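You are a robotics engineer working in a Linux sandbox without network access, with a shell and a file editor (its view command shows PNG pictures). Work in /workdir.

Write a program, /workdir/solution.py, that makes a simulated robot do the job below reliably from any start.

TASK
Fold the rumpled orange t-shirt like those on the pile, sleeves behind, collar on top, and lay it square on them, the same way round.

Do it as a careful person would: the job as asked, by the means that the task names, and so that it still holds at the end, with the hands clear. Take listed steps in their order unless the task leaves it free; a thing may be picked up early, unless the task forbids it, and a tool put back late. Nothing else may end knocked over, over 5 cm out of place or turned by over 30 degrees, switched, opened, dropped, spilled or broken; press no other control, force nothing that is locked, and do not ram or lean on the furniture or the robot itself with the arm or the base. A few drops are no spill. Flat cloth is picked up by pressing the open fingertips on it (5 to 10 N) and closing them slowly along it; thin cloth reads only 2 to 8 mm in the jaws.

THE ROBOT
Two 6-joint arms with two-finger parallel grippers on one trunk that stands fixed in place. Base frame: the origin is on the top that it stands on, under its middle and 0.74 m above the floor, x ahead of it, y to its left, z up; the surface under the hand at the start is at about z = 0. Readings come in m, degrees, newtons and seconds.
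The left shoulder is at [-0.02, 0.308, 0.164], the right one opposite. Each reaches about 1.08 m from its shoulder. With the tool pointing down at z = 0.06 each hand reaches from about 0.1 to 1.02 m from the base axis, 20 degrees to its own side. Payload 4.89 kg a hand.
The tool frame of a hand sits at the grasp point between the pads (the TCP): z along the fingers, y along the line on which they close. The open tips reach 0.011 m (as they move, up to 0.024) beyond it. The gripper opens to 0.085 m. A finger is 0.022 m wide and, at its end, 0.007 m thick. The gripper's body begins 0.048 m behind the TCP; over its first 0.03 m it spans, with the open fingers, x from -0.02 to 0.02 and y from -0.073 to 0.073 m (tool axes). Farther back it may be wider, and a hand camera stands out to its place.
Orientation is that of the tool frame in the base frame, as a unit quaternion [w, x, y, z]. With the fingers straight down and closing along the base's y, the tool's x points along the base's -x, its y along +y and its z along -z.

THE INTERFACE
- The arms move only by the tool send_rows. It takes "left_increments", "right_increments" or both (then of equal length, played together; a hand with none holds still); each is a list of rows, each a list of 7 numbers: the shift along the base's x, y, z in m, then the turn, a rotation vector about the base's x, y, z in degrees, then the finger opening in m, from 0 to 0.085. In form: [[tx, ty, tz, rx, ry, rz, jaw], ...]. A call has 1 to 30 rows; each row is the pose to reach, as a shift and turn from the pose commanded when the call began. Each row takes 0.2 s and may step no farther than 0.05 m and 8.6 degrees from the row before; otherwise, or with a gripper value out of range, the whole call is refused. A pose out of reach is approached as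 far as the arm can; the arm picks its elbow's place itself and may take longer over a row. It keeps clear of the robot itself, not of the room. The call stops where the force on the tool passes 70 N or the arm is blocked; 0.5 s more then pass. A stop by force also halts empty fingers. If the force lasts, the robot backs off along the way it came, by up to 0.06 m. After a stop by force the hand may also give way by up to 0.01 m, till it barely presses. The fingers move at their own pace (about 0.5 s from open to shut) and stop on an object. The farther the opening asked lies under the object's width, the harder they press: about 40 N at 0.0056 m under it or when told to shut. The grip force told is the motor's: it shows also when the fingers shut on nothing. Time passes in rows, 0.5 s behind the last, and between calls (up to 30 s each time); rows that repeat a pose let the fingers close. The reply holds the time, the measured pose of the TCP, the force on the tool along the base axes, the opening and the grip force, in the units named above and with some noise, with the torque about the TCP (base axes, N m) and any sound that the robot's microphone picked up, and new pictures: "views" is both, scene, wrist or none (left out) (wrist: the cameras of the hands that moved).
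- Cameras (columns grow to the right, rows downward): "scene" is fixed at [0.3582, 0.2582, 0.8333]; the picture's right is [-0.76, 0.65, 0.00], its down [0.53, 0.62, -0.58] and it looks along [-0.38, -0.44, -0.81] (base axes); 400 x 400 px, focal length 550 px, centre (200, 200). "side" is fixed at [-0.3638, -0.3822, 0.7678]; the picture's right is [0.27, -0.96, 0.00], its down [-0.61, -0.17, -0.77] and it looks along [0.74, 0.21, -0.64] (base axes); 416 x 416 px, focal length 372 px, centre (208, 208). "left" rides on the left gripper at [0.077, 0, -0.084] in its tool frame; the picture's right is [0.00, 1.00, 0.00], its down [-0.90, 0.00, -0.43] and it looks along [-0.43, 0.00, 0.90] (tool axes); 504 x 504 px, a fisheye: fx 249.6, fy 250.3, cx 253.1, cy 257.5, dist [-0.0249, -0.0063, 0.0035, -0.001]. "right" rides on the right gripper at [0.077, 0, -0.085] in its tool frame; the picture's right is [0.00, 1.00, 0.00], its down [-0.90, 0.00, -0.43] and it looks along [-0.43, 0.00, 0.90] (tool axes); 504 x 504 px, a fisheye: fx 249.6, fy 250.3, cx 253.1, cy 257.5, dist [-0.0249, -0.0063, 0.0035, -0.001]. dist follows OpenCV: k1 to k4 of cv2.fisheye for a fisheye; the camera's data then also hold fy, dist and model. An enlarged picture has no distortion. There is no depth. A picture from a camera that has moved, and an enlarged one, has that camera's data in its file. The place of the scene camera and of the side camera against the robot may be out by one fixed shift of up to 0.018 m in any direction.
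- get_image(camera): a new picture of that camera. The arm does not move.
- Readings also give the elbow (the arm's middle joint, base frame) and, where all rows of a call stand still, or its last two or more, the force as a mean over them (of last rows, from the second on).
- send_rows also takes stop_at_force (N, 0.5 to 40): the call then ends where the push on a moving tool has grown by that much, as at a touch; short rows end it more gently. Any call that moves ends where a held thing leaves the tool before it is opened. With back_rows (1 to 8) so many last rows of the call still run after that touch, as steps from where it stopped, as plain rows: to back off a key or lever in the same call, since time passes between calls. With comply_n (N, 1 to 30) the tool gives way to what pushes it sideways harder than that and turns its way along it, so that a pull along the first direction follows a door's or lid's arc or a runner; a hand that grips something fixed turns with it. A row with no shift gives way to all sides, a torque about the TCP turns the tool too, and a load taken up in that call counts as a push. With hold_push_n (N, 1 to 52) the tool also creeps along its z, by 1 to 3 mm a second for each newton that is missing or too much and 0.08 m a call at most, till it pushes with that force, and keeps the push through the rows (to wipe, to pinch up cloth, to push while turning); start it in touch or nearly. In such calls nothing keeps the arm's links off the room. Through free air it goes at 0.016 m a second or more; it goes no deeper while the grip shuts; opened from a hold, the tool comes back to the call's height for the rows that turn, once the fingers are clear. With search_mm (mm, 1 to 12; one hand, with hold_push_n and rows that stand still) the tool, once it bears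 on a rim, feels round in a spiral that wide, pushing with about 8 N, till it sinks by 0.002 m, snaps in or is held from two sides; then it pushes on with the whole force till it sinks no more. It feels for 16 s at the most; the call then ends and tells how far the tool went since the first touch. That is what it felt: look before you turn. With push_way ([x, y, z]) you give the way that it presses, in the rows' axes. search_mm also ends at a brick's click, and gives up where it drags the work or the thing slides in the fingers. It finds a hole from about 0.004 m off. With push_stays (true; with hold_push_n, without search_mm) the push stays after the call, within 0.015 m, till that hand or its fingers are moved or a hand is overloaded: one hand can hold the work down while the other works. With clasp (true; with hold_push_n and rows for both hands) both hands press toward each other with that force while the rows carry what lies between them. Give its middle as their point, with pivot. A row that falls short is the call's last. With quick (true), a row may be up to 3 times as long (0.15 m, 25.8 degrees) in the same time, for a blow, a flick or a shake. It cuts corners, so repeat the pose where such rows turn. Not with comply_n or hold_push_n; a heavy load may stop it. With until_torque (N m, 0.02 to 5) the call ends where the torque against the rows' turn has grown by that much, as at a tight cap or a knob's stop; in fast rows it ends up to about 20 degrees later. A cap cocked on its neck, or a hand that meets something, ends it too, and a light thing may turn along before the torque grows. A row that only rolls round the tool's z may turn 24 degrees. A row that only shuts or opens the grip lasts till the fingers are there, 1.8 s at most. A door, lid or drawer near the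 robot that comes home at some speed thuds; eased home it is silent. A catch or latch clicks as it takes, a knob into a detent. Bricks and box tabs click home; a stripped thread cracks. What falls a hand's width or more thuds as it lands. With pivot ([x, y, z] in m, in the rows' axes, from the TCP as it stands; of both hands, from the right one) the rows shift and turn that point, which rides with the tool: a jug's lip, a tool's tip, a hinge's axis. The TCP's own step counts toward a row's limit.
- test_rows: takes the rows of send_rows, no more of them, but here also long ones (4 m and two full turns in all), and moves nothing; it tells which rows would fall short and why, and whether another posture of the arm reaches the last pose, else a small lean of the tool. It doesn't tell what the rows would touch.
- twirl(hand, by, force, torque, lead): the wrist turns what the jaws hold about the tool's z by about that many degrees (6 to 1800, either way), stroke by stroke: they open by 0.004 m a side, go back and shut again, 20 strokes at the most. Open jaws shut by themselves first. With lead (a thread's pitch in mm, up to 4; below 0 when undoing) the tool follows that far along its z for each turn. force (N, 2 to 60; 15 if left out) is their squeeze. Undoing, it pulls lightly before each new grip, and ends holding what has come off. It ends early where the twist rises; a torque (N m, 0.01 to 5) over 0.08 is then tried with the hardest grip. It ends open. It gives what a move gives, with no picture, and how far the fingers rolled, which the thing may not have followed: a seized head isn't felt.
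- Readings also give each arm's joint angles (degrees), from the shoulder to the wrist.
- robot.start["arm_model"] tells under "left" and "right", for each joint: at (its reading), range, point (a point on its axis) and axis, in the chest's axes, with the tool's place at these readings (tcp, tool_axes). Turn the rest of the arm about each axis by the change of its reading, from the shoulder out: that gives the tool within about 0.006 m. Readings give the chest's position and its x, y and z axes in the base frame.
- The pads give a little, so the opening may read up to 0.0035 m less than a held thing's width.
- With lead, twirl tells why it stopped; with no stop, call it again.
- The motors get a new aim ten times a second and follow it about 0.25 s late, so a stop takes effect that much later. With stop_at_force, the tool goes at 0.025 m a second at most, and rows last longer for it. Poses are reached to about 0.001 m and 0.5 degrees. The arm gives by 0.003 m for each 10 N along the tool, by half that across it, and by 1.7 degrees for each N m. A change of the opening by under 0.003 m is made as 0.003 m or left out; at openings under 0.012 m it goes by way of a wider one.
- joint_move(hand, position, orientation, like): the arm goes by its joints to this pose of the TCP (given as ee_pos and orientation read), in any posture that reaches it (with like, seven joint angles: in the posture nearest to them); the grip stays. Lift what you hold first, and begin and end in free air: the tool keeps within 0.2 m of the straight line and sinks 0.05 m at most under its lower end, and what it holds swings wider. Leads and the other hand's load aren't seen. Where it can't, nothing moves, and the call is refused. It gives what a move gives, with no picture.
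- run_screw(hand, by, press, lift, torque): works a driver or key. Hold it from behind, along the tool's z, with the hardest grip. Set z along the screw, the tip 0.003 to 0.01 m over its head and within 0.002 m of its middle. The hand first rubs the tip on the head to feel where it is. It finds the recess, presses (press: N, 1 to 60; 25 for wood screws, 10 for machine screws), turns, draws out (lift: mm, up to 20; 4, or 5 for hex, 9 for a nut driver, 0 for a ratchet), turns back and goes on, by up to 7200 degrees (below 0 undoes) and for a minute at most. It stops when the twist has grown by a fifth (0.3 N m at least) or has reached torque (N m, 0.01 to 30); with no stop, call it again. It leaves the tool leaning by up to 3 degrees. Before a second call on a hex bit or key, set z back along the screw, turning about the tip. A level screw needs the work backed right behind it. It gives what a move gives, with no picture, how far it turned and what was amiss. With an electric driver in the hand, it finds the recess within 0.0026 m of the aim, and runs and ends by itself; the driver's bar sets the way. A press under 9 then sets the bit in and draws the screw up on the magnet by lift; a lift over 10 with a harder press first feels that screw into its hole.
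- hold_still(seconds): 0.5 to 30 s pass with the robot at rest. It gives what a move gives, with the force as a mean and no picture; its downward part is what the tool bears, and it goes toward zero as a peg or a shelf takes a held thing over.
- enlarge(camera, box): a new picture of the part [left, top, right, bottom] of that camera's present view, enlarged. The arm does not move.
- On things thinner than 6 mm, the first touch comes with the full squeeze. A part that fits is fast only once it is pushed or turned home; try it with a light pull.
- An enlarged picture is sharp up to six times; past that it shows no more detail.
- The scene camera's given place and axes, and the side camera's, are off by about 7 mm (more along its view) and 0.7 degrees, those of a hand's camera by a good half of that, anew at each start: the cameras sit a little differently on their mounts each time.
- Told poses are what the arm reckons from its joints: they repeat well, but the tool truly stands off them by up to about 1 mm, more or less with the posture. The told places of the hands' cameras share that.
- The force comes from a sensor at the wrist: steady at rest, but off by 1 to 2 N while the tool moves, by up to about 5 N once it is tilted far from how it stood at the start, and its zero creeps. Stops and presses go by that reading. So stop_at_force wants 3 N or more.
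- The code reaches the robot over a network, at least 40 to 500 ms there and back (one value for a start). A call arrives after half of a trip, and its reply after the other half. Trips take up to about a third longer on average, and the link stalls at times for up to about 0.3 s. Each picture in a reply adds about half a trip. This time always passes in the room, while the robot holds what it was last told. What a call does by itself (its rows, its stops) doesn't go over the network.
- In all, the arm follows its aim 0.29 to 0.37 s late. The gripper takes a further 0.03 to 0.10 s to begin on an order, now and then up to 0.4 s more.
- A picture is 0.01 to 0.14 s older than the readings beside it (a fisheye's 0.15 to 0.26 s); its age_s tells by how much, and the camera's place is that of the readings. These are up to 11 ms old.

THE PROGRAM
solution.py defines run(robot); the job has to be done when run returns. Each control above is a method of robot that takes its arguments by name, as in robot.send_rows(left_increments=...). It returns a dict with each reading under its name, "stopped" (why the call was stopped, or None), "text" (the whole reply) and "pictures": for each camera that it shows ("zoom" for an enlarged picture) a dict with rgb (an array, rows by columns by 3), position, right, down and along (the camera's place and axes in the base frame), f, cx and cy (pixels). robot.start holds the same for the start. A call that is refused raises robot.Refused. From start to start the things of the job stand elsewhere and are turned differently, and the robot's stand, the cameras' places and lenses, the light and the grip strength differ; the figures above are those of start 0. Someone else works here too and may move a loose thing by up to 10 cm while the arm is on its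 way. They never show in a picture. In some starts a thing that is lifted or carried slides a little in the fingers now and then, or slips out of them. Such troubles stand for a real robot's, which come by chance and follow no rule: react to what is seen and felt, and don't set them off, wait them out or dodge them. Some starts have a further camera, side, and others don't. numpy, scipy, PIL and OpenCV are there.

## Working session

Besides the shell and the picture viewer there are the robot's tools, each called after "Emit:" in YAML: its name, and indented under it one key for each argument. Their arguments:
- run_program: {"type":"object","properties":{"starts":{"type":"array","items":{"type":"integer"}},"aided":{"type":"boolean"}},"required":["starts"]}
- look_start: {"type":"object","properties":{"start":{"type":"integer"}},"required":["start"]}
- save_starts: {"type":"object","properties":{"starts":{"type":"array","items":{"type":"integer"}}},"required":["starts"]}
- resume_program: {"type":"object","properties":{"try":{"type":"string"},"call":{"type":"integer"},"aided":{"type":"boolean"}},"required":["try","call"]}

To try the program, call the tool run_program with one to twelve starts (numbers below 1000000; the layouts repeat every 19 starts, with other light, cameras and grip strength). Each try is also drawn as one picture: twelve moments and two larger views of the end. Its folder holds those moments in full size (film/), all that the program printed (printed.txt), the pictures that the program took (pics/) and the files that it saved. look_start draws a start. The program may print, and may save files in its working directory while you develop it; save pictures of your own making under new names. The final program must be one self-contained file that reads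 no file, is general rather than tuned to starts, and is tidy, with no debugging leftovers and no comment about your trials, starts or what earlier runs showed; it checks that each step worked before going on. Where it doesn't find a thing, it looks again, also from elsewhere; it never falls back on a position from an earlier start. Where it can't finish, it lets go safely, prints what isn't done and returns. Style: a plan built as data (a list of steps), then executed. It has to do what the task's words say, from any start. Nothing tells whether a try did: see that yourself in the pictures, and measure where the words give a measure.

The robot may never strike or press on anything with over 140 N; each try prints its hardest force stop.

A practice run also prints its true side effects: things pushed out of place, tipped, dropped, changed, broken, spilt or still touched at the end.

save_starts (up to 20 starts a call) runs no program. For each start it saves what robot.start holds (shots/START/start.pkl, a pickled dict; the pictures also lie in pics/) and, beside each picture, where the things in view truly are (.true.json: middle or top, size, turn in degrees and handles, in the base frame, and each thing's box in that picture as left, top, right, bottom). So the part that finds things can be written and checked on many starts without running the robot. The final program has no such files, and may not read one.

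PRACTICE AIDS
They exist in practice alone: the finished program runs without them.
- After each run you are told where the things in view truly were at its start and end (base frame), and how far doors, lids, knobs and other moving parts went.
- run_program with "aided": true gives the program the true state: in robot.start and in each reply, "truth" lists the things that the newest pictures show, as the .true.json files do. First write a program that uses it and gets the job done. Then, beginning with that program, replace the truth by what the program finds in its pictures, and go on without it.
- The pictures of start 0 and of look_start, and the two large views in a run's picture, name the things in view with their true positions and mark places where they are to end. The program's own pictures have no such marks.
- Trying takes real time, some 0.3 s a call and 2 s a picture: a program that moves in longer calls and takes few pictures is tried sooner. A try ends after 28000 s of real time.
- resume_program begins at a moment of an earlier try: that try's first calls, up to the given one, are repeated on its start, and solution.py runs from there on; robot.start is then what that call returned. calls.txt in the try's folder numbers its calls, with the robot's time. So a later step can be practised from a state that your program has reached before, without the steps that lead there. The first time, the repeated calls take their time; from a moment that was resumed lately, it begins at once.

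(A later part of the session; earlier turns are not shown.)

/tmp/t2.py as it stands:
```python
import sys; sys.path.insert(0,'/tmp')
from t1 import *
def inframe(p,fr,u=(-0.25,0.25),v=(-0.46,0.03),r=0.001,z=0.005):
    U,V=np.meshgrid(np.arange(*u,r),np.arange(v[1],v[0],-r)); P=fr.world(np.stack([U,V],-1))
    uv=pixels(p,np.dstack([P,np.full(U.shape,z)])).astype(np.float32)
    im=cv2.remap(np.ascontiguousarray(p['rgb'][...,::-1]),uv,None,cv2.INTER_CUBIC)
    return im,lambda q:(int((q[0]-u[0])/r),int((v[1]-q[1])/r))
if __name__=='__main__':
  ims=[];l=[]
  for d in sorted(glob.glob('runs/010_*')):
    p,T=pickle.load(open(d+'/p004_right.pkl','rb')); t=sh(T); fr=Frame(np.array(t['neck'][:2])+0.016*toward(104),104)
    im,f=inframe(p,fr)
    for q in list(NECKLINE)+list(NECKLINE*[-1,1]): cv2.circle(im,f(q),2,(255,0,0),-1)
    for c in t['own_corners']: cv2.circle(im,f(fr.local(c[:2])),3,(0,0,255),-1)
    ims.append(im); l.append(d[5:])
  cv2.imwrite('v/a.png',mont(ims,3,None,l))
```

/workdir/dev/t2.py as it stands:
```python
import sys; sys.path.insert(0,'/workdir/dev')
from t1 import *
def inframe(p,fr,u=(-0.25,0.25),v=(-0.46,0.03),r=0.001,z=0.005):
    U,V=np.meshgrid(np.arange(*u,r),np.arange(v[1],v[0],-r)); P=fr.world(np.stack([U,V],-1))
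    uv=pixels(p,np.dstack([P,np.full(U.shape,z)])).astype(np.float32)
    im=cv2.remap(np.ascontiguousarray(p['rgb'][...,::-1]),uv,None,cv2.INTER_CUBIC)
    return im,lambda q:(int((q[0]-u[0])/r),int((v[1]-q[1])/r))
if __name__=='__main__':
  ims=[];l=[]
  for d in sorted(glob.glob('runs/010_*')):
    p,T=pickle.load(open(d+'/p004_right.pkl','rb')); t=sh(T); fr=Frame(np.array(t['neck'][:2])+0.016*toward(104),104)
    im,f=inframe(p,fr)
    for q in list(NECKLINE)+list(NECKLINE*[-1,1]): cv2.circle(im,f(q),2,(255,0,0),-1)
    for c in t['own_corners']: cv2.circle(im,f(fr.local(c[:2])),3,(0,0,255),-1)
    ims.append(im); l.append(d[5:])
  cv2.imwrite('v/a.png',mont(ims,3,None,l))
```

View /workdir/v/a.png

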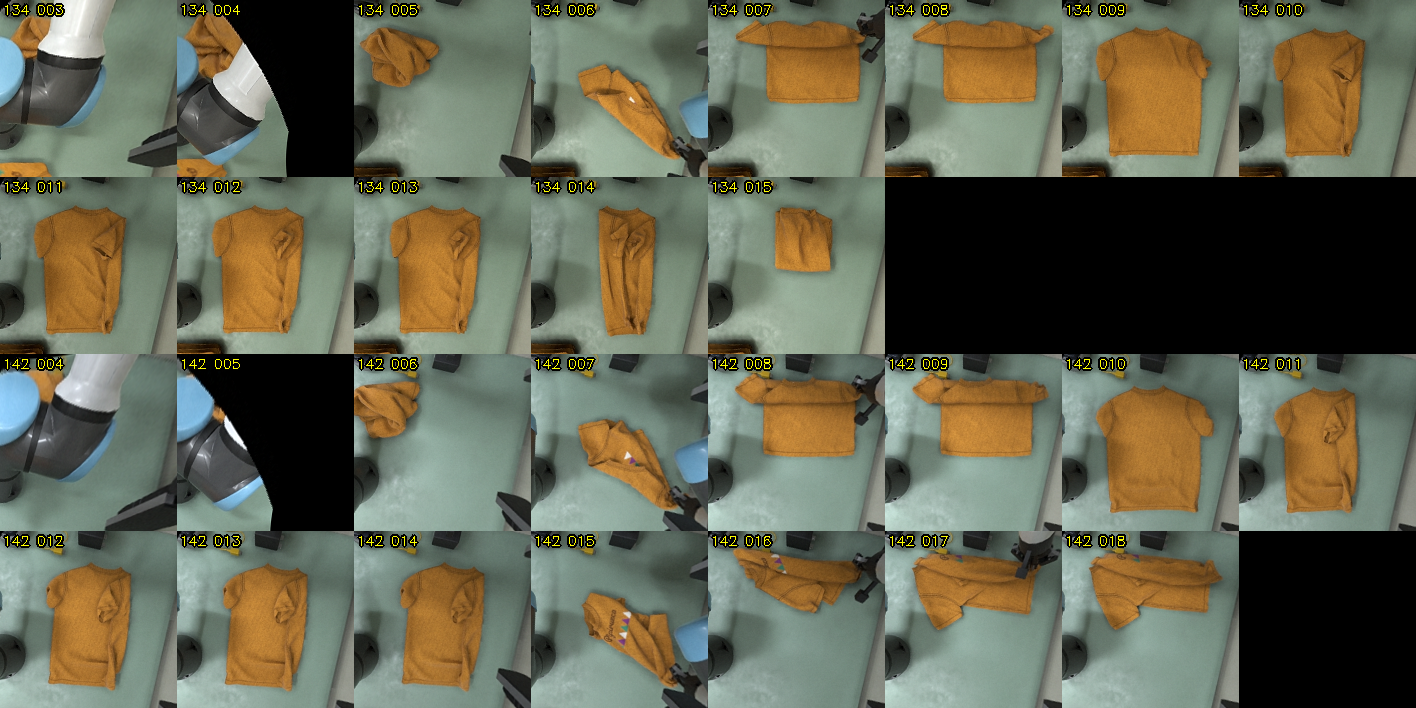

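```bash
cd /workdir; cat seq.py | head -30; grep -c pic runs/030_*/log.txt | cut -c10-; grep -B6 -A3 "stopped in row" runs/030_start130/log.txt | grep -v "stops so far" | cut -c1-250; for d in runs/030_start{126,127,129,130,131,132,140}; do echo $d $(grep -B3 "take off\|make room" $d/log.txt | grep -o "pic [0-9]*" | tail -1); done
```

```text
"""seq.py RUN starts [res] [cols] [lo:hi]: all looks of these starts, in a fixed table frame"""
import sys,re; sys.path.insert(0,'/workdir/dev')
from t2 import *
run=sys.argv[1]; R=float(sys.argv[3]) if len(sys.argv)>3 else 0.0032; cols=int(sys.argv[4]) if len(sys.argv)>4 else 7
lo,hi=(int(a) for a in sys.argv[5].split(':')) if len(sys.argv)>5 else (0,99)
ims=[];l=[]
for s in sys.argv[2].split(','):
    d=f'runs/{run}_start{s}'; L=open(d+'/log.txt').read(); m=re.search(r'SURVEYED (\d+)',L); n0=int(m.group(1)) if m else 0
    for f in sorted(glob.glob(d+'/p*.pkl'))[n0:][lo:hi]:
        p,T=pickle.load(open(f,'rb'))
        if p['position'][2]<0.41: continue
        ims.append(inframe(p,Frame(np.array([0.32,-0.23]),103),(-0.3,0.3),(-0.3,0.3),R)[0]); l.append(s+' '+os.path.basename(f)[1:4])
    while len(ims)%cols: ims.append(np.zeros((9,9,3),np.uint8)); l.append('')
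cv2.imwrite('v/a.png',mont(ims,cols,None,l))
start126/log.txt:29
start127/log.txt:37
start128/log.txt:20
start129/log.txt:38
start130/log.txt:36
start131/log.txt:34
start132/log.txt:27
start134/log.txt:15
start140/log.txt:29
start142/log.txt:18
start143/log.txt:21
start144/log.txt:22
   trail 0.406
#21 t=45.4 real=37 cpu=0.2 n=9 R [0.207, -0.231, 0.031] F[0.2, -0.4, 0.4] w0.0396 g0.1 
#22 t=46.8 real=23 cpu=0.0 n=4 R [0.207, -0.231, 0.026] F[0.2, -0.4, 0.9] w0.04 g0.0 
#23 t=48.3 real=26 cpu=0.0 n=4 R [0.207, -0.231, 0.026] F[-0.4, 0.1, 4.2] w0.04 g0.2 
#24 t=49.4 real=20 cpu=0.0 n=1 R [0.208, -0.231, 0.027] F[0.9, -0.8, 5.5] w0.0029 g36.5 
#25 t=52.4 real=54 cpu=0.1 n=10 L [0.59, -0.267, 0.379] F[0.3, 0.2, -0.2] w0.0048 g36.3 R [0.225, -0.373, 0.377] F[0.3, 0.5, 0.5] w0.0029 g37.3 
#26 t=55.3 real=38 cpu=0.0 n=6 R [0.182, -0.385, 0.378] F[2.4, 0.6, 1.0] w0.0029 g36.9 stopped in row 6 (right hand): the force on the tool changed by as muc
#27 t=58.6 real=49 cpu=0.1 n=12 L [0.545, 0.001, 0.038] F[-1.9, 0.2, 0.3] w0.0048 g36.5 R [0.123, -0.098, 0.038] F[2.0, 0.1, 0.4] w0.0029 g35.9 
#28 t=59.8 real=17 cpu=0.0 n=1 R [0.122, -0.098, 0.038] F[0.6, -0.1, 0.6] w0.04 g0.1 
#29 t=60.9 real=14 cpu=0.0 n=2 R [0.122, -0.098, 0.108] F[0.2, -0.1, 0.1] w0.04 g0.1 
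--
#125 t=313.0 real=67 cpu=0.0 n=12 R [0.277, -0.24, 0.372] F[0.3, -0.5, -0.3] w0.0851 g0.0 
#126 pic 28 right
   trail 0.367
#127 t=315.9 real=24 cpu=0.2 n=9 R [0.262, -0.197, 0.031] F[-0.2, -0.4, 0.4] w0.04 g0.0 
#128 t=317.3 real=14 cpu=0.0 n=4 R [0.261, -0.197, 0.026] F[0.2, 0.1, 0.4] w0.04 g0.1 
#129 t=318.8 real=16 cpu=0.0 n=4 R [0.262, -0.197, 0.023] F[-1.9, -0.4, 6.8] w0.0405 g0.5 
#130 t=319.7 real=10 cpu=0.0 n=1 R [0.262, -0.197, 0.025] F[0.5, -0.3, 0.5] w0.002 g36.9 stopped in row 1 (right hand): the force on the tool passed its limit 
   ! stopped in row 1 (right hand): the force on the tool passed its limit at 70 N (the readings are from after the stop); the commanded pose is now the measured one
#131 t=322.4 real=39 cpu=0.0 n=10 L [0.59, -0.267, 0.378] F[-0.2, -0.9, 0.1] w0.0044 g36.2 R [0.258, -0.365, 0.379] F[-0.2, 0.6, 0.7] w0.0015 g36.8 
#132 t=326.2 real=32 cpu=0.0 n=6 R [0.182, -0.385, 0.379] F[1.4, 0.7, 0.6] w0.0015 g36.3 
--
#140 t=341.2 real=16 cpu=0.0 n=4 R [0.352, -0.199, 0.024] F[-0.5, -1.2, 5.8] w0.0407 g1.0 
#141 t=342.3 real=11 cpu=0.0 n=1 R [0.353, -0.199, 0.025] F[-0.4, 1.5, 8.6] w0.002 g36.9 
#142 t=345.4 real=34 cpu=0.0 n=12 L [0.59, -0.268, 0.378] F[0.6, -0.4, 1.0] w0.0044 g37.4 R [0.337, -0.344, 0.378] F[0.2, 0.1, 0.6] w0.002 g36.3 
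#143 t=348.3 real=27 cpu=0.0 n=6 R [0.293, -0.356, 0.377] F[1.9, 0.7, 1.2] w0.002 g36.7 stopped in row 3 (right hand): the force on the tool changed by as muc
#144 t=351.6 real=40 cpu=0.1 n=12 L [0.485, -0.009, 0.038] F[-1.4, -0.7, 1.2] w0.0044 g37.1 R [0.176, -0.081, 0.039] F[1.6, -0.2, 0.5] w0.002 g36.8 
runs/030_start126 pic 23
runs/030_start127 pic 22
runs/030_start129 pic 23
runs/030_start130 pic 26
runs/030_start131 pic 22
runs/030_start132 pic 22
runs/030_start140 pic 23
```

```bash
cd /workdir; python3 seq.py 030 126,127,129,131,130,140 0.0034 8 22:40
```

```text
(no output)
```

View /workdir/v/a.png

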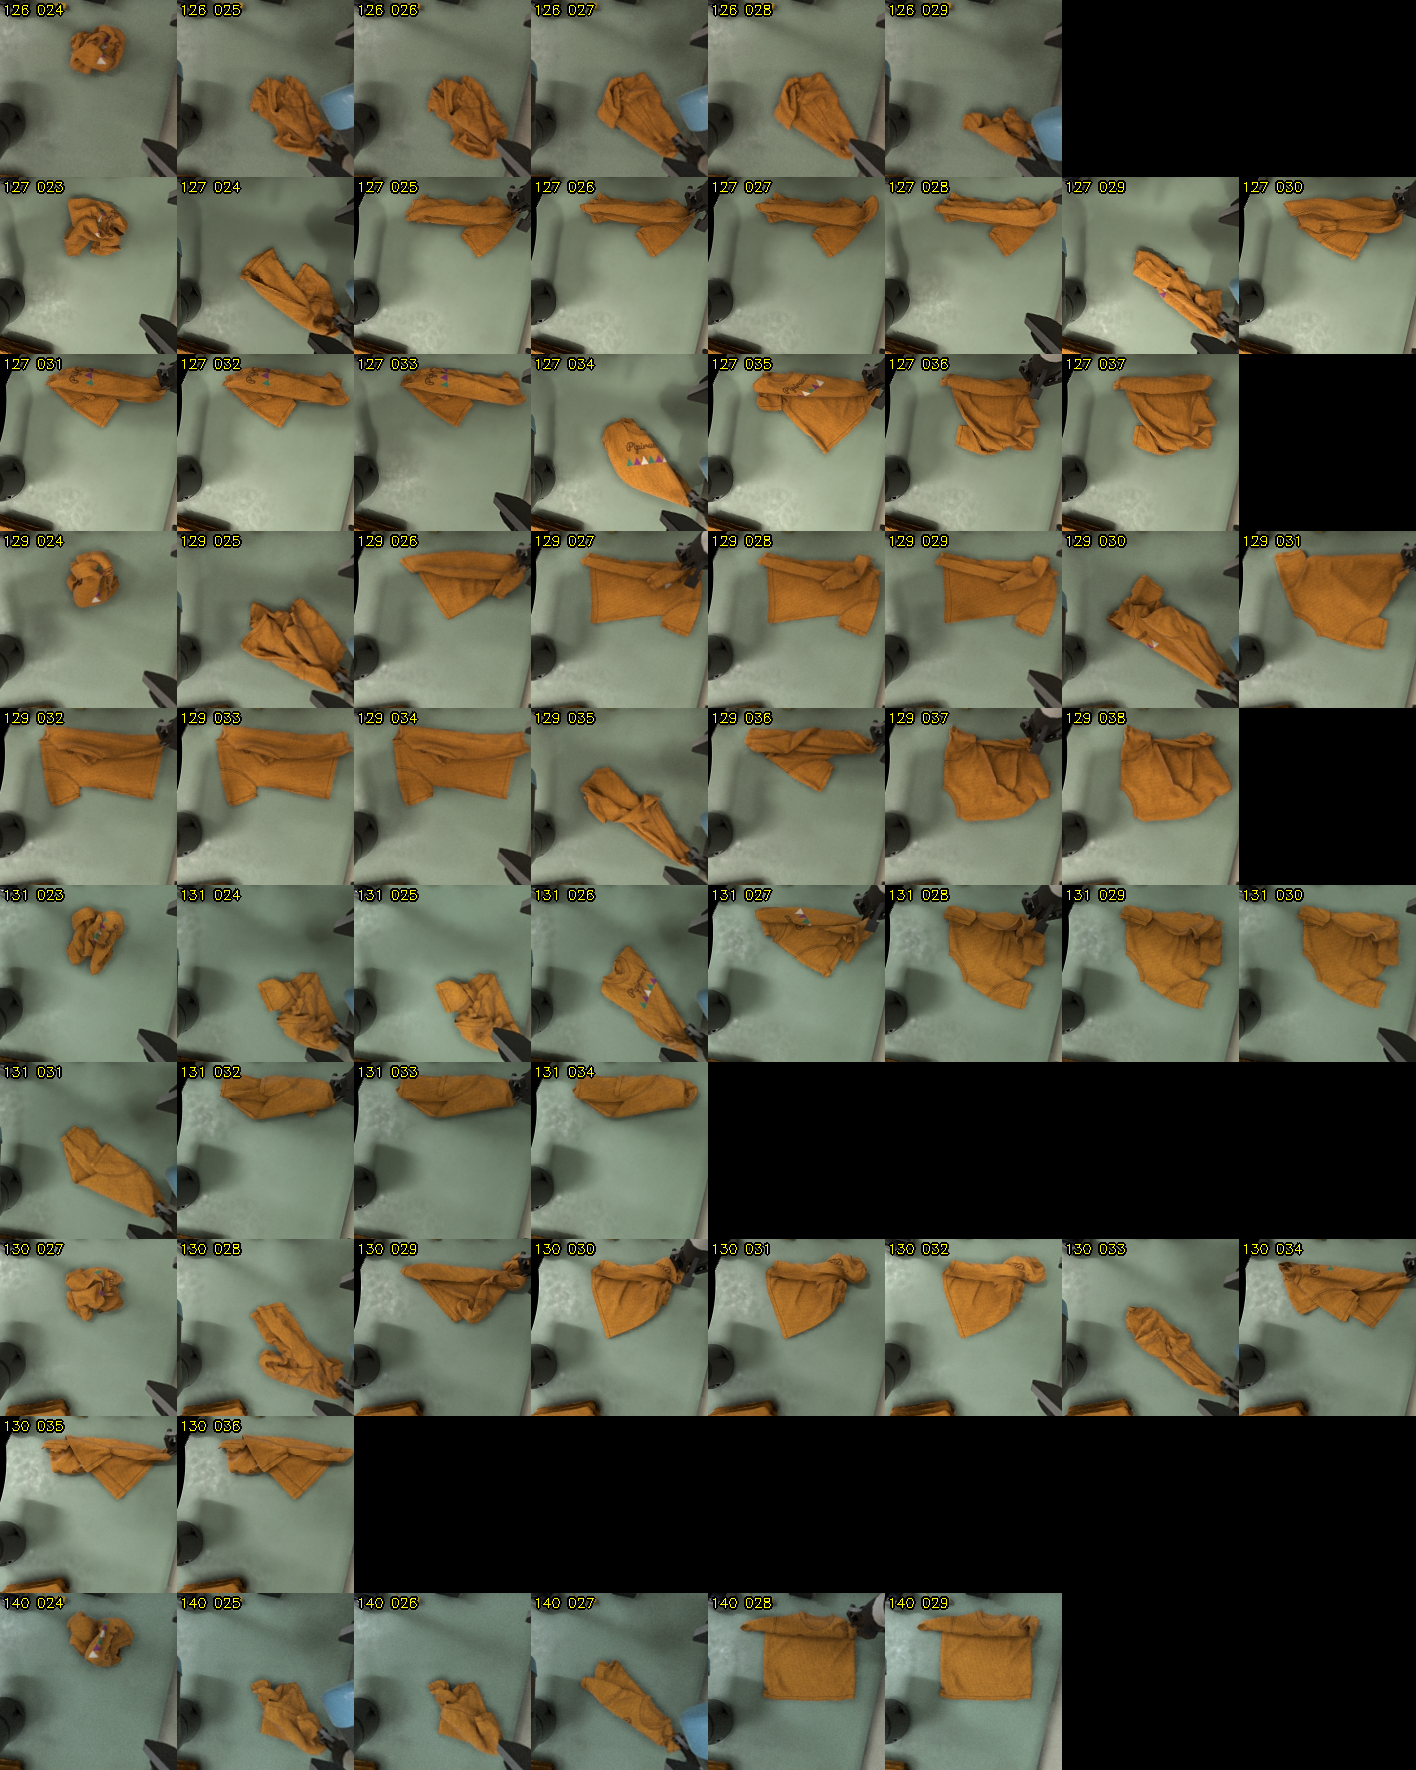

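```bash
cd /workdir; wc -l src/*.py; cat src/a_head.py src/e_job.py
```

```text
   40 src/a_head.py
  108 src/b_arm.py
  339 src/c_move.py
  204 src/d_see.py
  464 src/e_job.py
   62 src/f_plan.py
 1217 total
"""Fold the rumpled orange t-shirt like those on the pile and lay it square on top of them.

Lengths are in metres and angles in degrees, in the robot's base frame.
"""
from contextlib import suppress
from dataclasses import dataclass, field, replace
from itertools import combinations, permutations, product

import cv2
import numpy as np
from scipy import ndimage
from scipy.optimize import least_squares
from scipy.spatial.transform import Rotation

HANDS = ("left", "right")


class Setback(Exception):
    """A step did not turn out as it should."""


def unit(v):
    return np.asarray(v, float) / np.linalg.norm(v)


def heading(v):
    return float(np.degrees(np.arctan2(v[1], v[0])))


def toward(angle):
    return np.array([np.cos(np.radians(angle)), np.sin(np.radians(angle))])


def nearest_turn(angle, reference, period=360):
    return (angle - reference + period / 2) % period - period / 2 + reference


def at(xy, z):
    return np.array([xy[0], xy[1], z], float)



# ---------------------------------------------------------------- the job

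VAR = dict(rise=0.15, power=1, low=-0.2, dv=0)  # DEV
AXIS = 103.0                  # the heading from hem to neck at which both hands reach all of the spread shirt
LEVEL = np.zeros(2)
CAMERA_OFFSET = 0.077
BEND = 0.009                  # the cloth that a fold's rounding takes
PILE_MARGIN = 0.008           # the pile is met this far outside its top's outline
PILE_SLANT = 0.008            # its lowest shirt lies this much farther toward the collars than its top one
BASE_ROOM = 0.04              # the sliding pile is kept this far from the arm's base
SPRING = 0.0                  # each side fold opens by about this much
TAPER = 0.01                  # the hem is folded this much narrower a side, since it opens most when the shirt is carried


def by_hand(*pinches):
    """Shares one or two pinches out between the hands."""
    if len(pinches) == 1:
        return {"left" if pinches[0].spot[1] > -0.3 else "right": pinches[0]}
    return dict(zip(HANDS, sorted(pinches, key=lambda pinch: -pinch.spot @ toward(55))))


def arc(start, end, rise, landing, lean, twist=0.0, power=1):
    """The ways that roll a pinched edge over from start to end, the fingers at last pointing back at the fold."""
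    back = unit(start - end)
    return [Way(at(start + (end - start) * (1 - np.cos(t)) / 2, 0.01 + (landing - 0.01) * t / np.pi + rise * np.sin(t) ** power),
                twist * t / np.pi, liked=tuple(back * lean * min(1, t / 2.5)), speed=0.16) for t in np.radians([40, 75, 110, 145, 180])]


class Job:
    """What is known of the table, and the steps that work on it."""

    def __init__(self, robot):
        self.robot, self.arms = robot, Arms(robot)
        self.camera_shift = {hand: np.zeros(3) for hand in HANDS}
        self.pile = self.print_place = self.home = self.offset = None
        self.cloth = self.shirt = self.packet = self.top = self.neck_place = None
        self.tried_corners = []

    # ---- looking

    def parked(self, hand):
        spot = (self.arms.room.wall - 0.26, 0.12, 0.3) if hand == "left" else (self.arms.room.wall - 0.22, -0.76, 0.22)
        return Way(np.array(spot), 0.0, LEVEL, WIDE_OPEN)

    def picture(self, hand):
        picture = self.robot.get_image(camera=hand)["pictures"][hand]
        return {**picture, "position": picture["position"] + self.arms.rotation(hand).apply(self.camera_shift[hand])}

    @staticmethod
    def above(spot, height=0.3, yaw=0.0):
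        """The pose that puts a hand's camera over a spot."""
        return Way(at(spot + CAMERA_OFFSET * toward(yaw), height), yaw, None, WIDE_OPEN)

    def note_pile(self, pile):
        self.pile = pile
        self.arms.room.boxes["pile"] = (pile.origin, pile.turn - 90, np.array([*pile.size / 2 + PILE_MARGIN, PILE_HEIGHT]))

    def find_pile(self, spots):
        """Looks down on one spot after the other until the pile shows squarely under the camera."""
        spots = list(spots)
        for _ in range(len(spots) + 3):
            if not spots:
                break
            spot = spots.pop(0)
            self.arms.travel({"right": self.above(spot, 0.28)})
            view = TopView(self.picture("right"), PILE_HEIGHT)
            for patch in view.patches():
                pile = patch.whole and patch.folded()
                if pile and (self.packet is None or np.linalg.norm(pile.origin - self.packet.origin) > 0.1):
                    self.note_pile(pile)
                    self.print_place = pile.local(patch.printed.mean(0))
                    if np.linalg.norm(pile.origin - spot) < 0.04:
                        return
                    spots.insert(0, pile.origin)
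                    break
        raise Setback("the pile is not to be seen")

    def calibrate(self):
        """Sees the pile with the right camera turned two ways, and so finds how far it sits off its told place."""
        places, turns = [], []
        for yaw in (0.0, -160.0):
            self.arms.travel({"right": self.above(self.pile.origin, 0.36, yaw)})
            piles = [patch.folded() for patch in TopView(self.picture("right"), PILE_HEIGHT).patches()]
            places += [pile.origin for pile in piles if pile and np.linalg.norm(pile.origin - self.pile.origin) < 0.03]
            turns.append(self.arms.rotation("right").as_matrix()[:2, :2])
        if len(places) == 2:
            self.camera_shift["right"][:2] += np.linalg.solve(turns[0] - turns[1], places[1] - places[0])

    def look(self, hand="right", spot=None):
        """Finds the shirt's outline from above; where it is cut off or missing, looks again from elsewhere."""
        wall = self.arms.room.wall
        spots = [np.array([wall - 0.3, -0.26]) if spot is None else spot, np.array([0.2, -0.12]), np.array([0.33, -0.5])]
        for _ in range(4):
            if not spots:
                break
            goals = {hand: self.above(spots.pop(0), 0.35)}
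            other = HANDS[hand == "left"]
            if other not in self.arms.holding:
                goals[other] = self.parked(other)
            self.arms.travel(goals)
            patches = TopView(self.picture(hand), CLOTH_HEIGHT).patches(self.pile)
            if patches and (patches[0].whole or self.arms.holding):
                self.cloth = patches[0]
                return self.cloth
            if patches:
                spots.insert(0, patches[0].middle)
        raise Setback("the shirt is not to be seen")

    def survey(self):
        views = [TopView(self.robot.start["pictures"][hand], 0) for hand in HANDS]
        walls = [wall for wall in (view.wall() for view in views) if wall is not None]
        room = self.arms.room
        room.wall = float(np.mean(walls)) + 0.003 if walls else 0.75
        self.arms.travel({"left": self.above((room.wall - 0.27, -0.04)), "right": self.above((0.14, -0.66), 0.28)})
        view = TopView(self.picture("left"), 0)
        for name, near, far, height in (("clutter", 0.39, 0.27, 0.145), ("tall clutter", 0.14, 0.0, 0.24)):
            edge = view.clear_until(room.wall - near, room.wall - max(far, 0.04))
            room.boxes[name] = (np.array([room.wall - (near + far) / 2, edge + 0.3]), 0, np.array([(near - far) / 2, 0.3, height]))
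        self.neck_place = np.array([min(0.3, room.wall - 0.315), min(-0.015, room.boxes["clutter"][0][1] - 0.3 - 0.04)])
        self.find_pile(np.array([(0.14, -0.66), (0.35, -0.75), (0.35, -0.45)]))
        self.calibrate()

    # ---- spreading

    def best_corners(self):
        """The corners to lift the shirt by, the best first: where the hem shows, the sleeve that brings it down on its face."""
        cloth, hem = self.cloth, self.cloth.hem()

        def merit(corner):
            place, angle, out = corner
            tried = sum(np.linalg.norm(place - other) < 0.06 for other in self.tried_corners[-3:])
            if hem is not None:
                return -np.linalg.norm(place - hem.world((-0.25 if cloth.face_up else 0.25, 0.3))) - 0.15 * tried
            return np.linalg.norm(place - cloth.middle) - angle / 2500 + 0.03 * toward(45) @ toward(out) - 0.15 * tried

        return [(place, heading(toward(out) + unit(place - cloth.middle))) for place, _, out in sorted(cloth.corners(), key=merit)[::-1]]

    def drag_out(self):
        """Lifts the shirt by a corner with the left hand and trails it out; returns the end that hung lowest."""
        arms = self.arms
        landing, end = np.array([0.17, -0.11]), np.array([arms.room.wall - 0.07, -0.37])
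        drag = unit(end - landing)
        arms.travel({"right": self.parked("right")})
        for tip, out in self.best_corners():
            spot, across = tip - 0.033 * toward(out), out + 38
            turn = nearest_turn(heading(drag) + 180 - across, 0)
            pinch = Pinch(spot, across, slack=1, force=5, later=[
                Way(at(spot, 0.18), 0), Way(at(landing - 0.02 * drag, 0.48), turn),
                Way(at(landing + 0.03 * drag, 0.41), turn), Way(at(end, 0.05), turn)])
            if arms.can_pinch("left", pinch):
                break
        else:
            raise Setback("no corner of the shirt is within reach")
        self.tried_corners.append(tip)
        arms.pinch({"left": pinch}, self.cloth.middle)
        arms.carry({"left": pinch.later})
        cloth = self.look("right", np.array([0.2, -0.24]))
        return cloth.outline[np.linalg.norm(cloth.outline - end, axis=1).argmax()], turn

    def stretch(self, tip, turn):
        """With the left hand holding on, takes another corner with the right and lays the shirt stretched between them."""
        arms, wall = self.arms, self.arms.room.wall
        end = arms.tip("left")[:2]
        spot = tip + 0.004 * unit(end - tip)
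        held, line = np.array([wall - 0.05, -0.27]), toward(15)
        slack = min(0.4, np.linalg.norm(end - tip))
        raised = [Way(at(spot, 0.13), 0), Way(at(held - slack * line, 0.36), 30, np.array([-26.0, 0]))]
        later = [Way(at(held - 0.43 * line, 0.33), 30), Way(at((wall - 0.52, -0.1), 0.02), 30)]
        arms.pinch({"right": Pinch(spot, heading(end - tip) + 127, later=raised + later, force=5)}, self.cloth.middle)
        arms.carry({"left": [Way(at(end, 0.13)), Way(at(held, 0.36), turn + 25)], "right": raised})
        pose = arms.pose("right")
        arms.play({"right": np.array([[*pose.tip - at(pull * line, 0), pose.yaw, *pose.lean, 0]
                                      for pull in np.linspace(0, 0.445 - slack, 7)[1:]])}, stop_at_force=3)
        span = np.linalg.norm(arms.tip("left") - arms.tip("right")) - 0.008
        frame = Frame(np.array([wall - 0.32, self.neck_place[1] - 0.03]), AXIS)
        ends = {"left": (held, frame.world((span / 2, 0))), "right": (held - span * line, frame.world((-span / 2, 0)))}
        arms.carry({hand: [Way(at(a + 0.1 * (b - a), 0.29)), Way(at(b, 0.12)), Way(at(b, 0.015))] for hand, (a, b) in ends.items()})
        arms.let_go(hands=["right"])
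        self.look()

    def shake_out(self):
        """Stretches the shirt between two of its corners; unless the hem then shows, also from the one that trails."""
        self.look("right", np.array([0.22, -0.17]))
        far, turn = self.drag_out()
        print("   trail %.3f" % np.linalg.norm(far - self.arms.tip("left")[:2]))  # DEV
        if np.linalg.norm(far - self.arms.tip("left")[:2]) < 0.33:
            raise Setback("the shirt does not come open")
        self.stretch(far, turn)
        if not self.hem_shows():
            self.stretch(min([corner[0] for corner in self.cloth.corners()] or self.cloth.outline,
                             key=lambda place: place @ toward(AXIS - 30)), turn)
        self.tried_corners.append(self.arms.tip("left")[:2])
        self.arms.let_go()
        self.look()

    def hem_shows(self):
        hem = self.cloth.hem(AXIS)
        return hem is not None and abs(nearest_turn(hem.turn - AXIS, 0)) < 18

    def take_and_lay(self, pinches, opening=PINCH_OPENING, sweep=(0.0, 0.0)):
        for idle in set(HANDS) - set(pinches):
            self.arms.travel({idle: self.parked(idle)})
        self.arms.pinch(pinches, self.cloth.middle)
        self.arms.carry({hand: pinch.later for hand, pinch in pinches.items()})
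        self.arms.let_go(opening, sweep)

    def spread(self):
        """Lifts the shirt clear by its hem and lays it out at full length, its neck first."""
        hem = self.cloth.hem(AXIS)
        goal, turn = Frame(self.neck_place, AXIS), nearest_turn(AXIS - hem.turn, 0)
        pinches = []
        for side in (-1, 1):
            spot = hem.world((side * (hem.size[0] / 2 - 0.015), 0.008))
            u = side * min(0.134, hem.size[0] / 2 - 0.018)
            top = goal.world((u, -0.015))
            pinches.append(Pinch(spot, hem.turn - 90, slack=45, later=[
                Way(at(spot + (top - spot) / 4, 0.2), 0), Way(at(top, 0.45), turn),
                Way(at(goal.world((u, -0.035)), 0.42), turn, speed=0.1), Way(at(goal.world((u, -0.385)), 0.05), turn),
                Way(at(goal.world((u, -0.425)), 0.012), turn, speed=0.15)]))
        self.take_and_lay(by_hand(*pinches))
        self.look()

    def measure(self, turn):
        """Finds the neck, and the hem's distance from it along the heading."""
        neck, misfit = self.cloth.neck(Frame(self.cloth.middle, turn))
        frame = Frame(neck, turn)
        self.shirt = Slab(neck, turn, np.array([2 * HALF_BODY, -self.cloth.reach(frame, 1, -1, -0.035, 0.035)]))
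        return misfit < 0.002 and self.shirt.size[1] > SHIRT_LENGTH - 0.02

    def sides(self, low=-0.39, high=-0.24):
        return np.array([self.cloth.reach(self.shirt, 0, side, low, high) for side in (-1, 1)])

    def lies_flat(self):
        hem = self.cloth.hem(AXIS)
        if hem is None or self.cloth.face_up or not self.measure(hem.turn):
            return False
        self.measure(self.shirt.turn + np.degrees(self.sides().mean() / 0.315))
        return np.ptp(self.sides()) > 2 * HALF_BODY - 0.04

    # ---- folding

    def fold_line(self, v):
        """How far from the shirt's middle the side folds run, at a length from the neck."""
        return self.pile.size[0] / 2 - SPRING + TAPER * min(0, v + 0.12) / 0.3

    def overhang(self, side, low, high):
        """How far the shirt lies beyond a side's fold line, at the most, between two lengths from the neck."""
        return max(side * self.cloth.reach(self.shirt, 0, side, v, v + 0.02) - self.fold_line(v) for v in np.arange(low, high, 0.02))

    def fold_side(self, side):
        """Folds in what lies beyond one side's fold line: the hem's corner, the sleeve, or both at once."""
        shirt, cloth = self.shirt, self.cloth
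        takes = []
        if self.overhang(side, 0.015 - shirt.size[1], -0.3) > 0.018:
            u = cloth.reach(shirt, 0, side, 0.015 - shirt.size[1], 0.05 - shirt.size[1])
            takes.append((u, cloth.reach(shirt, 1, -1, *sorted((u - side * 0.055, u - side * 0.015))) + 0.016, 0.017))
        if not takes or self.overhang(side, -0.2, -0.05) > 0.018:
            takes.append((*cloth.outermost(shirt, side, VAR["low"] if takes else -0.3, -0.05), 0.026))
        slant = (self.fold_line(-0.2) - self.fold_line(-0.4)) / 0.2
        pinches = []
        for u, v, landing in takes:
            flap = side * u - 0.023 - self.fold_line(v)
            spot = shirt.world((u - side * 0.008, v))
            end = shirt.world((side * (self.fold_line(v) - flap + BEND), v + (2 * flap * slant if v < -0.3 else VAR["dv"])))
            pinches.append(Pinch(spot, shirt.turn - 90, slack=40 if v < -0.3 else 20, opening=0.03,
                                 later=arc(spot, end, np.clip(0.55 * flap, 0.02, 0.06), landing, 48)))
        self.take_and_lay(by_hand(*pinches), 0.03, -side * 0.03 * shirt.axes[0])
        self.look()

    def lies_long(self):
        return not self.cloth.face_up and self.measure(self.shirt.turn)

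    def sides_folded(self, *sides):
        if not self.lies_long():
            return False
        print("   reaches", [[round(1000 * side * self.cloth.reach(self.shirt, 0, side, v, v + 0.03)) for v in np.arange(-0.41, -0.05, 0.04)] for side in sides], "line %.3f length %.3f" % (self.fold_line(0), self.shirt.size[1]))  # DEV
        return max(self.overhang(side, 0.015 - self.shirt.size[1], -0.05) for side in sides) < 0.022

    def fold_up(self):
        """Folds the hem up to the shoulders."""
        self.measure(self.shirt.turn + np.degrees(self.sides(-0.41, -0.3).mean() / 0.355))
        shirt, line = self.shirt, -self.pile.size[1] - 0.002
        pinches = []
        for side, edge in zip((-1, 1), self.sides(-0.41, -0.37)):
            hem = self.cloth.reach(shirt, 1, -1, edge - side * 0.02 - 0.012, edge - side * 0.02 + 0.012)
            flap = line - hem - 0.028
            spot = shirt.world((edge - side * 0.013, hem + 0.014))
            end = shirt.world((edge - side * 0.02, line + flap - 1.5 * BEND))
            pinches.append(Pinch(spot, shirt.turn + side * 38, slack=4, height=0.005, opening=0.036, force=7, thinnest=0.002,
                                 later=arc(spot, end, VAR["rise"], 0.028, 35, twist=-side * 70, power=VAR["power"])))
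        self.take_and_lay(by_hand(*pinches), 0.036, 0.025 * shirt.axes[1])
        self.look(spot=shirt.world((0, -0.11)))

    def is_packet(self):
        """Whether the shirt is a neat packet of the pile's size; notes it, turned along the line that halves it."""
        slab, fill = self.cloth.slab(self.shirt.turn)
        low, high = (np.mean([self.cloth.reach(slab, 0, side, v - 0.02, v + 0.02) for side in (-1, 1)]) for v in (-0.06, 0.06))
        self.packet = Slab(slab.world(((low + high) / 2, 0)), slab.turn - np.degrees((high - low) / 0.12), slab.size)
        print("   packet", self.shirt.local(self.packet.origin).round(3), round(self.packet.turn - self.shirt.turn, 1), self.packet.size.round(3), round(fill, 2))  # DEV
        return fill > 0.85 and np.abs(slab.size - self.pile.size).max() < 0.035

    # ---- stacking

    def push(self, origin, facing, shift):
        """A push for the pile at origin: where the fingers touch so that they aim at its middle, their facing, the shift."""
        normal = self.home.axes @ toward(facing)
        depth = np.abs(normal) @ self.home.size / 2 - normal[1] * PILE_SLANT
        return origin - shift * depth / (shift @ toward(facing)), facing, shift

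    def room_at_base(self, origins):
        """The least room between the right arm's base and the pile, were it at these places."""
        beyond = np.abs((base_of("right") - origins) @ self.home.axes.T) - self.home.size / 2 - PILE_MARGIN
        return np.linalg.norm(np.maximum(beyond, 0), axis=1).min() - RADII[0]

    def next_push(self, goal):
        """The first push of the easiest route to the goal: one nearly square to a side, or two on neighbouring sides."""
        origin, way = self.pile.origin, goal - self.pile.origin
        facing = nearest_turn(self.home.turn, heading(way), 90)
        skew = nearest_turn(heading(way) - facing, 0)
        routes = [[(facing, way)]] if abs(skew) < 15 or np.linalg.norm(way) < 0.06 and abs(skew) < 25 else []
        for sides in permutations((facing, facing + np.copysign(90, skew))):
            for skews in product(range(-21, 22, 7), repeat=2):
                directions = toward(np.add(sides, skews)).T
                lengths = np.linalg.solve(directions.T, way)
                if lengths.min() > 0:
                    routes.append(list(zip(sides, directions * lengths[:, None])))

        wanted = min(BASE_ROOM, self.room_at_base(np.array([origin, goal])))

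        def cost(route):
            starts = (origin, origin + route[0][1])
            return sum(1 + self.arms.pushing_pose("right", *self.push(start, side, shift))[1]
                       + (nearest_turn(heading(shift) - side, 0) / 12) ** 2
                       + (max(0, wanted - self.room_at_base(np.linspace(start, start + shift, 15))) / 0.003) ** 2
                       for start, (side, shift) in zip(starts, route))

        return self.push(origin, *min(routes, key=cost)[0])

    def slide_pile(self, goal, tolerance, look):
        """Slides the pile to the goal by its lowest shirt, looking at it after each push."""
        self.arms.travel({"left": self.parked("left")})
        for _ in range(6):
            if np.linalg.norm(goal - self.pile.origin) < tolerance:
                return
            del self.arms.room.boxes["pile"]
            push = self.next_push(goal)
            if self.arms.pushing_pose("right", *push)[1] > 60 and np.linalg.norm(goal - self.pile.origin) < 0.035:
                return self.note_pile(self.pile)
            try:
                self.arms.slide("right", *push)
            finally:
                self.note_pile(replace(self.pile, origin=self.pile.origin + push[2]))
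            look()

    @property
    def work_place(self):
        return np.array([min(0.385, self.arms.room.wall - 0.225 - 0.001 * max(0, self.home.turn)), self.neck_place[1] - 0.45])

    def look_at_pile(self):
        self.find_pile([self.pile.origin])

    def fetch_pile(self):
        """Slides the pile out to where both hands reach it."""
        self.look_at_pile()
        self.home = self.home or self.pile
        self.slide_pile(self.work_place, 0.02, self.look_at_pile)
        self.look(spot=self.packet.origin)

    def pile_at_hand(self):
        return np.linalg.norm(self.pile.origin - self.work_place) < 0.05 and self.is_packet()

    def stack(self):
        """Lifts the packet by the corners of its fold, through all layers, and lays it over the pile, collar first."""
        packet, pile = self.packet, self.pile
        length, turn = packet.size[1], nearest_turn(pile.turn + 180 - packet.turn, 0)
        first, last = pile.size[1] / 2 + 0.05, 0.021 - pile.size[1] / 2
        pinches = []
        for side in (-1, 1):
            u = self.cloth.reach(packet, 0, side, 0.015 - length / 2, 0.045 - length / 2) - side * 0.018
            v = self.cloth.reach(packet, 1, -1, u - side * 0.006 - 0.01, u - side * 0.006 + 0.01) + 0.012
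            lift = [Way(at(packet.world((u, v + length * share)), z), 0)
                    for share, z in ((0.12, 0.09), (0.5, 0.18), (0.9, length + 0.03), (0.9, length + PILE_HEIGHT + 0.035))]
            lay = [Way(at(pile.world((-u, first + (last - first) * share)), PILE_HEIGHT + z), turn, speed=speed)
                   for share, z, speed in ((0, length + 0.035, SPEED), (0.04, length - 0.01, 0.1), (0.5, 0.55 * length, 0.1),
                                           (0.9, 0.04, 0.1), (1, 0.02, 0.1))]
            pinches.append(Pinch(packet.world((u, v)), packet.turn, slack=6, height=0.005, opening=0.05, force=10,
                                 thinnest=0.0045, later=lift + lay))
        self.take_and_lay(by_hand(*pinches), 0.03, -0.008 * pile.axes[1])
        self.look_at_stack()

    def look_at_stack(self):
        self.arms.travel({"left": self.parked("left"), "right": self.above(self.pile.origin, 0.28)})
        patches = TopView(self.picture("right"), PILE_HEIGHT + 0.015).patches()
        if not patches:
            raise Setback("the pile is not to be seen")
        self.top = min(patches, key=lambda patch: np.linalg.norm(patch.middle - self.pile.origin))

    def lies_square(self):
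        """Whether the shirt keeps within the pile's edges and shows its print where the one under it does."""
        uv = self.pile.local(self.top.outline)
        print("   top", uv.min(0).round(3), uv.max(0).round(3), "pile", (self.pile.size / 2).round(3), "print", (self.pile.local(self.top.printed.mean(0)) - self.print_place).round(3) if self.top.face_up else None)  # DEV
        return self.top.face_up and (np.abs(uv).max(0) - self.pile.size / 2).max() < 0.026 \
            and np.abs(self.pile.local(self.top.printed.mean(0)) - self.print_place).max() < 0.024

    def return_pile(self):
        """Slides the pile back to where it stood, following it by the shirt that lies on it."""
        self.look_at_stack()
        self.follow()
        self.slide_pile(self.home.origin, 0.015, lambda: (self.look_at_stack(), self.follow()))

    def follow(self):
        """Keeps track of the covered pile by the shirt on it."""
        cover = self.top.slab(self.pile.turn)[0]
        if self.offset is None:
            self.offset = (cover.local(self.pile.origin), self.pile.turn - cover.turn)
        self.note_pile(replace(self.pile, origin=cover.world(self.offset[0]), turn=cover.turn + self.offset[1]))

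    def pile_is_home(self):
        print("   home", (self.pile.origin - self.home.origin).round(3), round(self.pile.turn - self.home.turn))  # DEV
        return np.linalg.norm(self.pile.origin - self.home.origin) < 0.035

    def withdraw(self):
        self.arms.break_off()
        self.arms.travel({hand: self.parked(hand) for hand in HANDS})

    # ---- starting afresh

    def carry_off(self):
        """Takes the shirt from over the pile back to the bare table, in the hand that holds most of it."""
        arms = self.arms
        hand = max(arms.holding, key=lambda h: arms.reading[h + "_width"])
        for other in set(arms.holding) - {hand}:
            arms.let_go(hands=[other])
            arms.travel({other: self.parked(other)})
        place = np.array([0.28, -0.16])
        arms.carry({hand: [Way(at(arms.tip(hand), 0.5)), Way(at(place, 0.5)), Way(at(place + 0.06, 0.05))]})
        arms.let_go()

    def make_room(self):
        """Where the pile has been slid out: takes a badly laid shirt off it, and slides it back."""
        if self.home is None:
            return
        self.arms.travel({"left": self.parked("left"), "right": self.above(np.array([0.3, -0.3]), 0.35)})
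        if len(TopView(self.picture("right"), CLOTH_HEIGHT).patches()) < 2:
            self.look_at_stack()
            far = max(self.top.outline, key=lambda place: np.linalg.norm(place - self.pile.origin))
            on_top = np.linalg.norm(far - self.pile.origin) < 0.2
            spot = self.pile.origin if on_top else far + 0.01 * unit(self.pile.origin - far)
            self.arms.travel({"right": self.parked("right")})
            self.arms.pinch({"left": Pinch(spot, self.pile.turn, height=PILE_HEIGHT + 0.02 if on_top else 0.004)}, self.top.middle)
            self.carry_off()
        self.packet = self.offset = None
        self.look_at_pile()
        self.slide_pile(self.home.origin, 0.02, self.look_at_pile)
        self.home = None

    def recover(self):
        """Empties the hands after a setback, keeping what they carry off the pile."""
        arms = self.arms
        if self.home is not None and any(arms.tip(hand)[2] > 0.05 and arms.reading[hand + "_width"] > THINNEST_CLOTH for hand in arms.holding):
            self.carry_off()
        arms.break_off()
```

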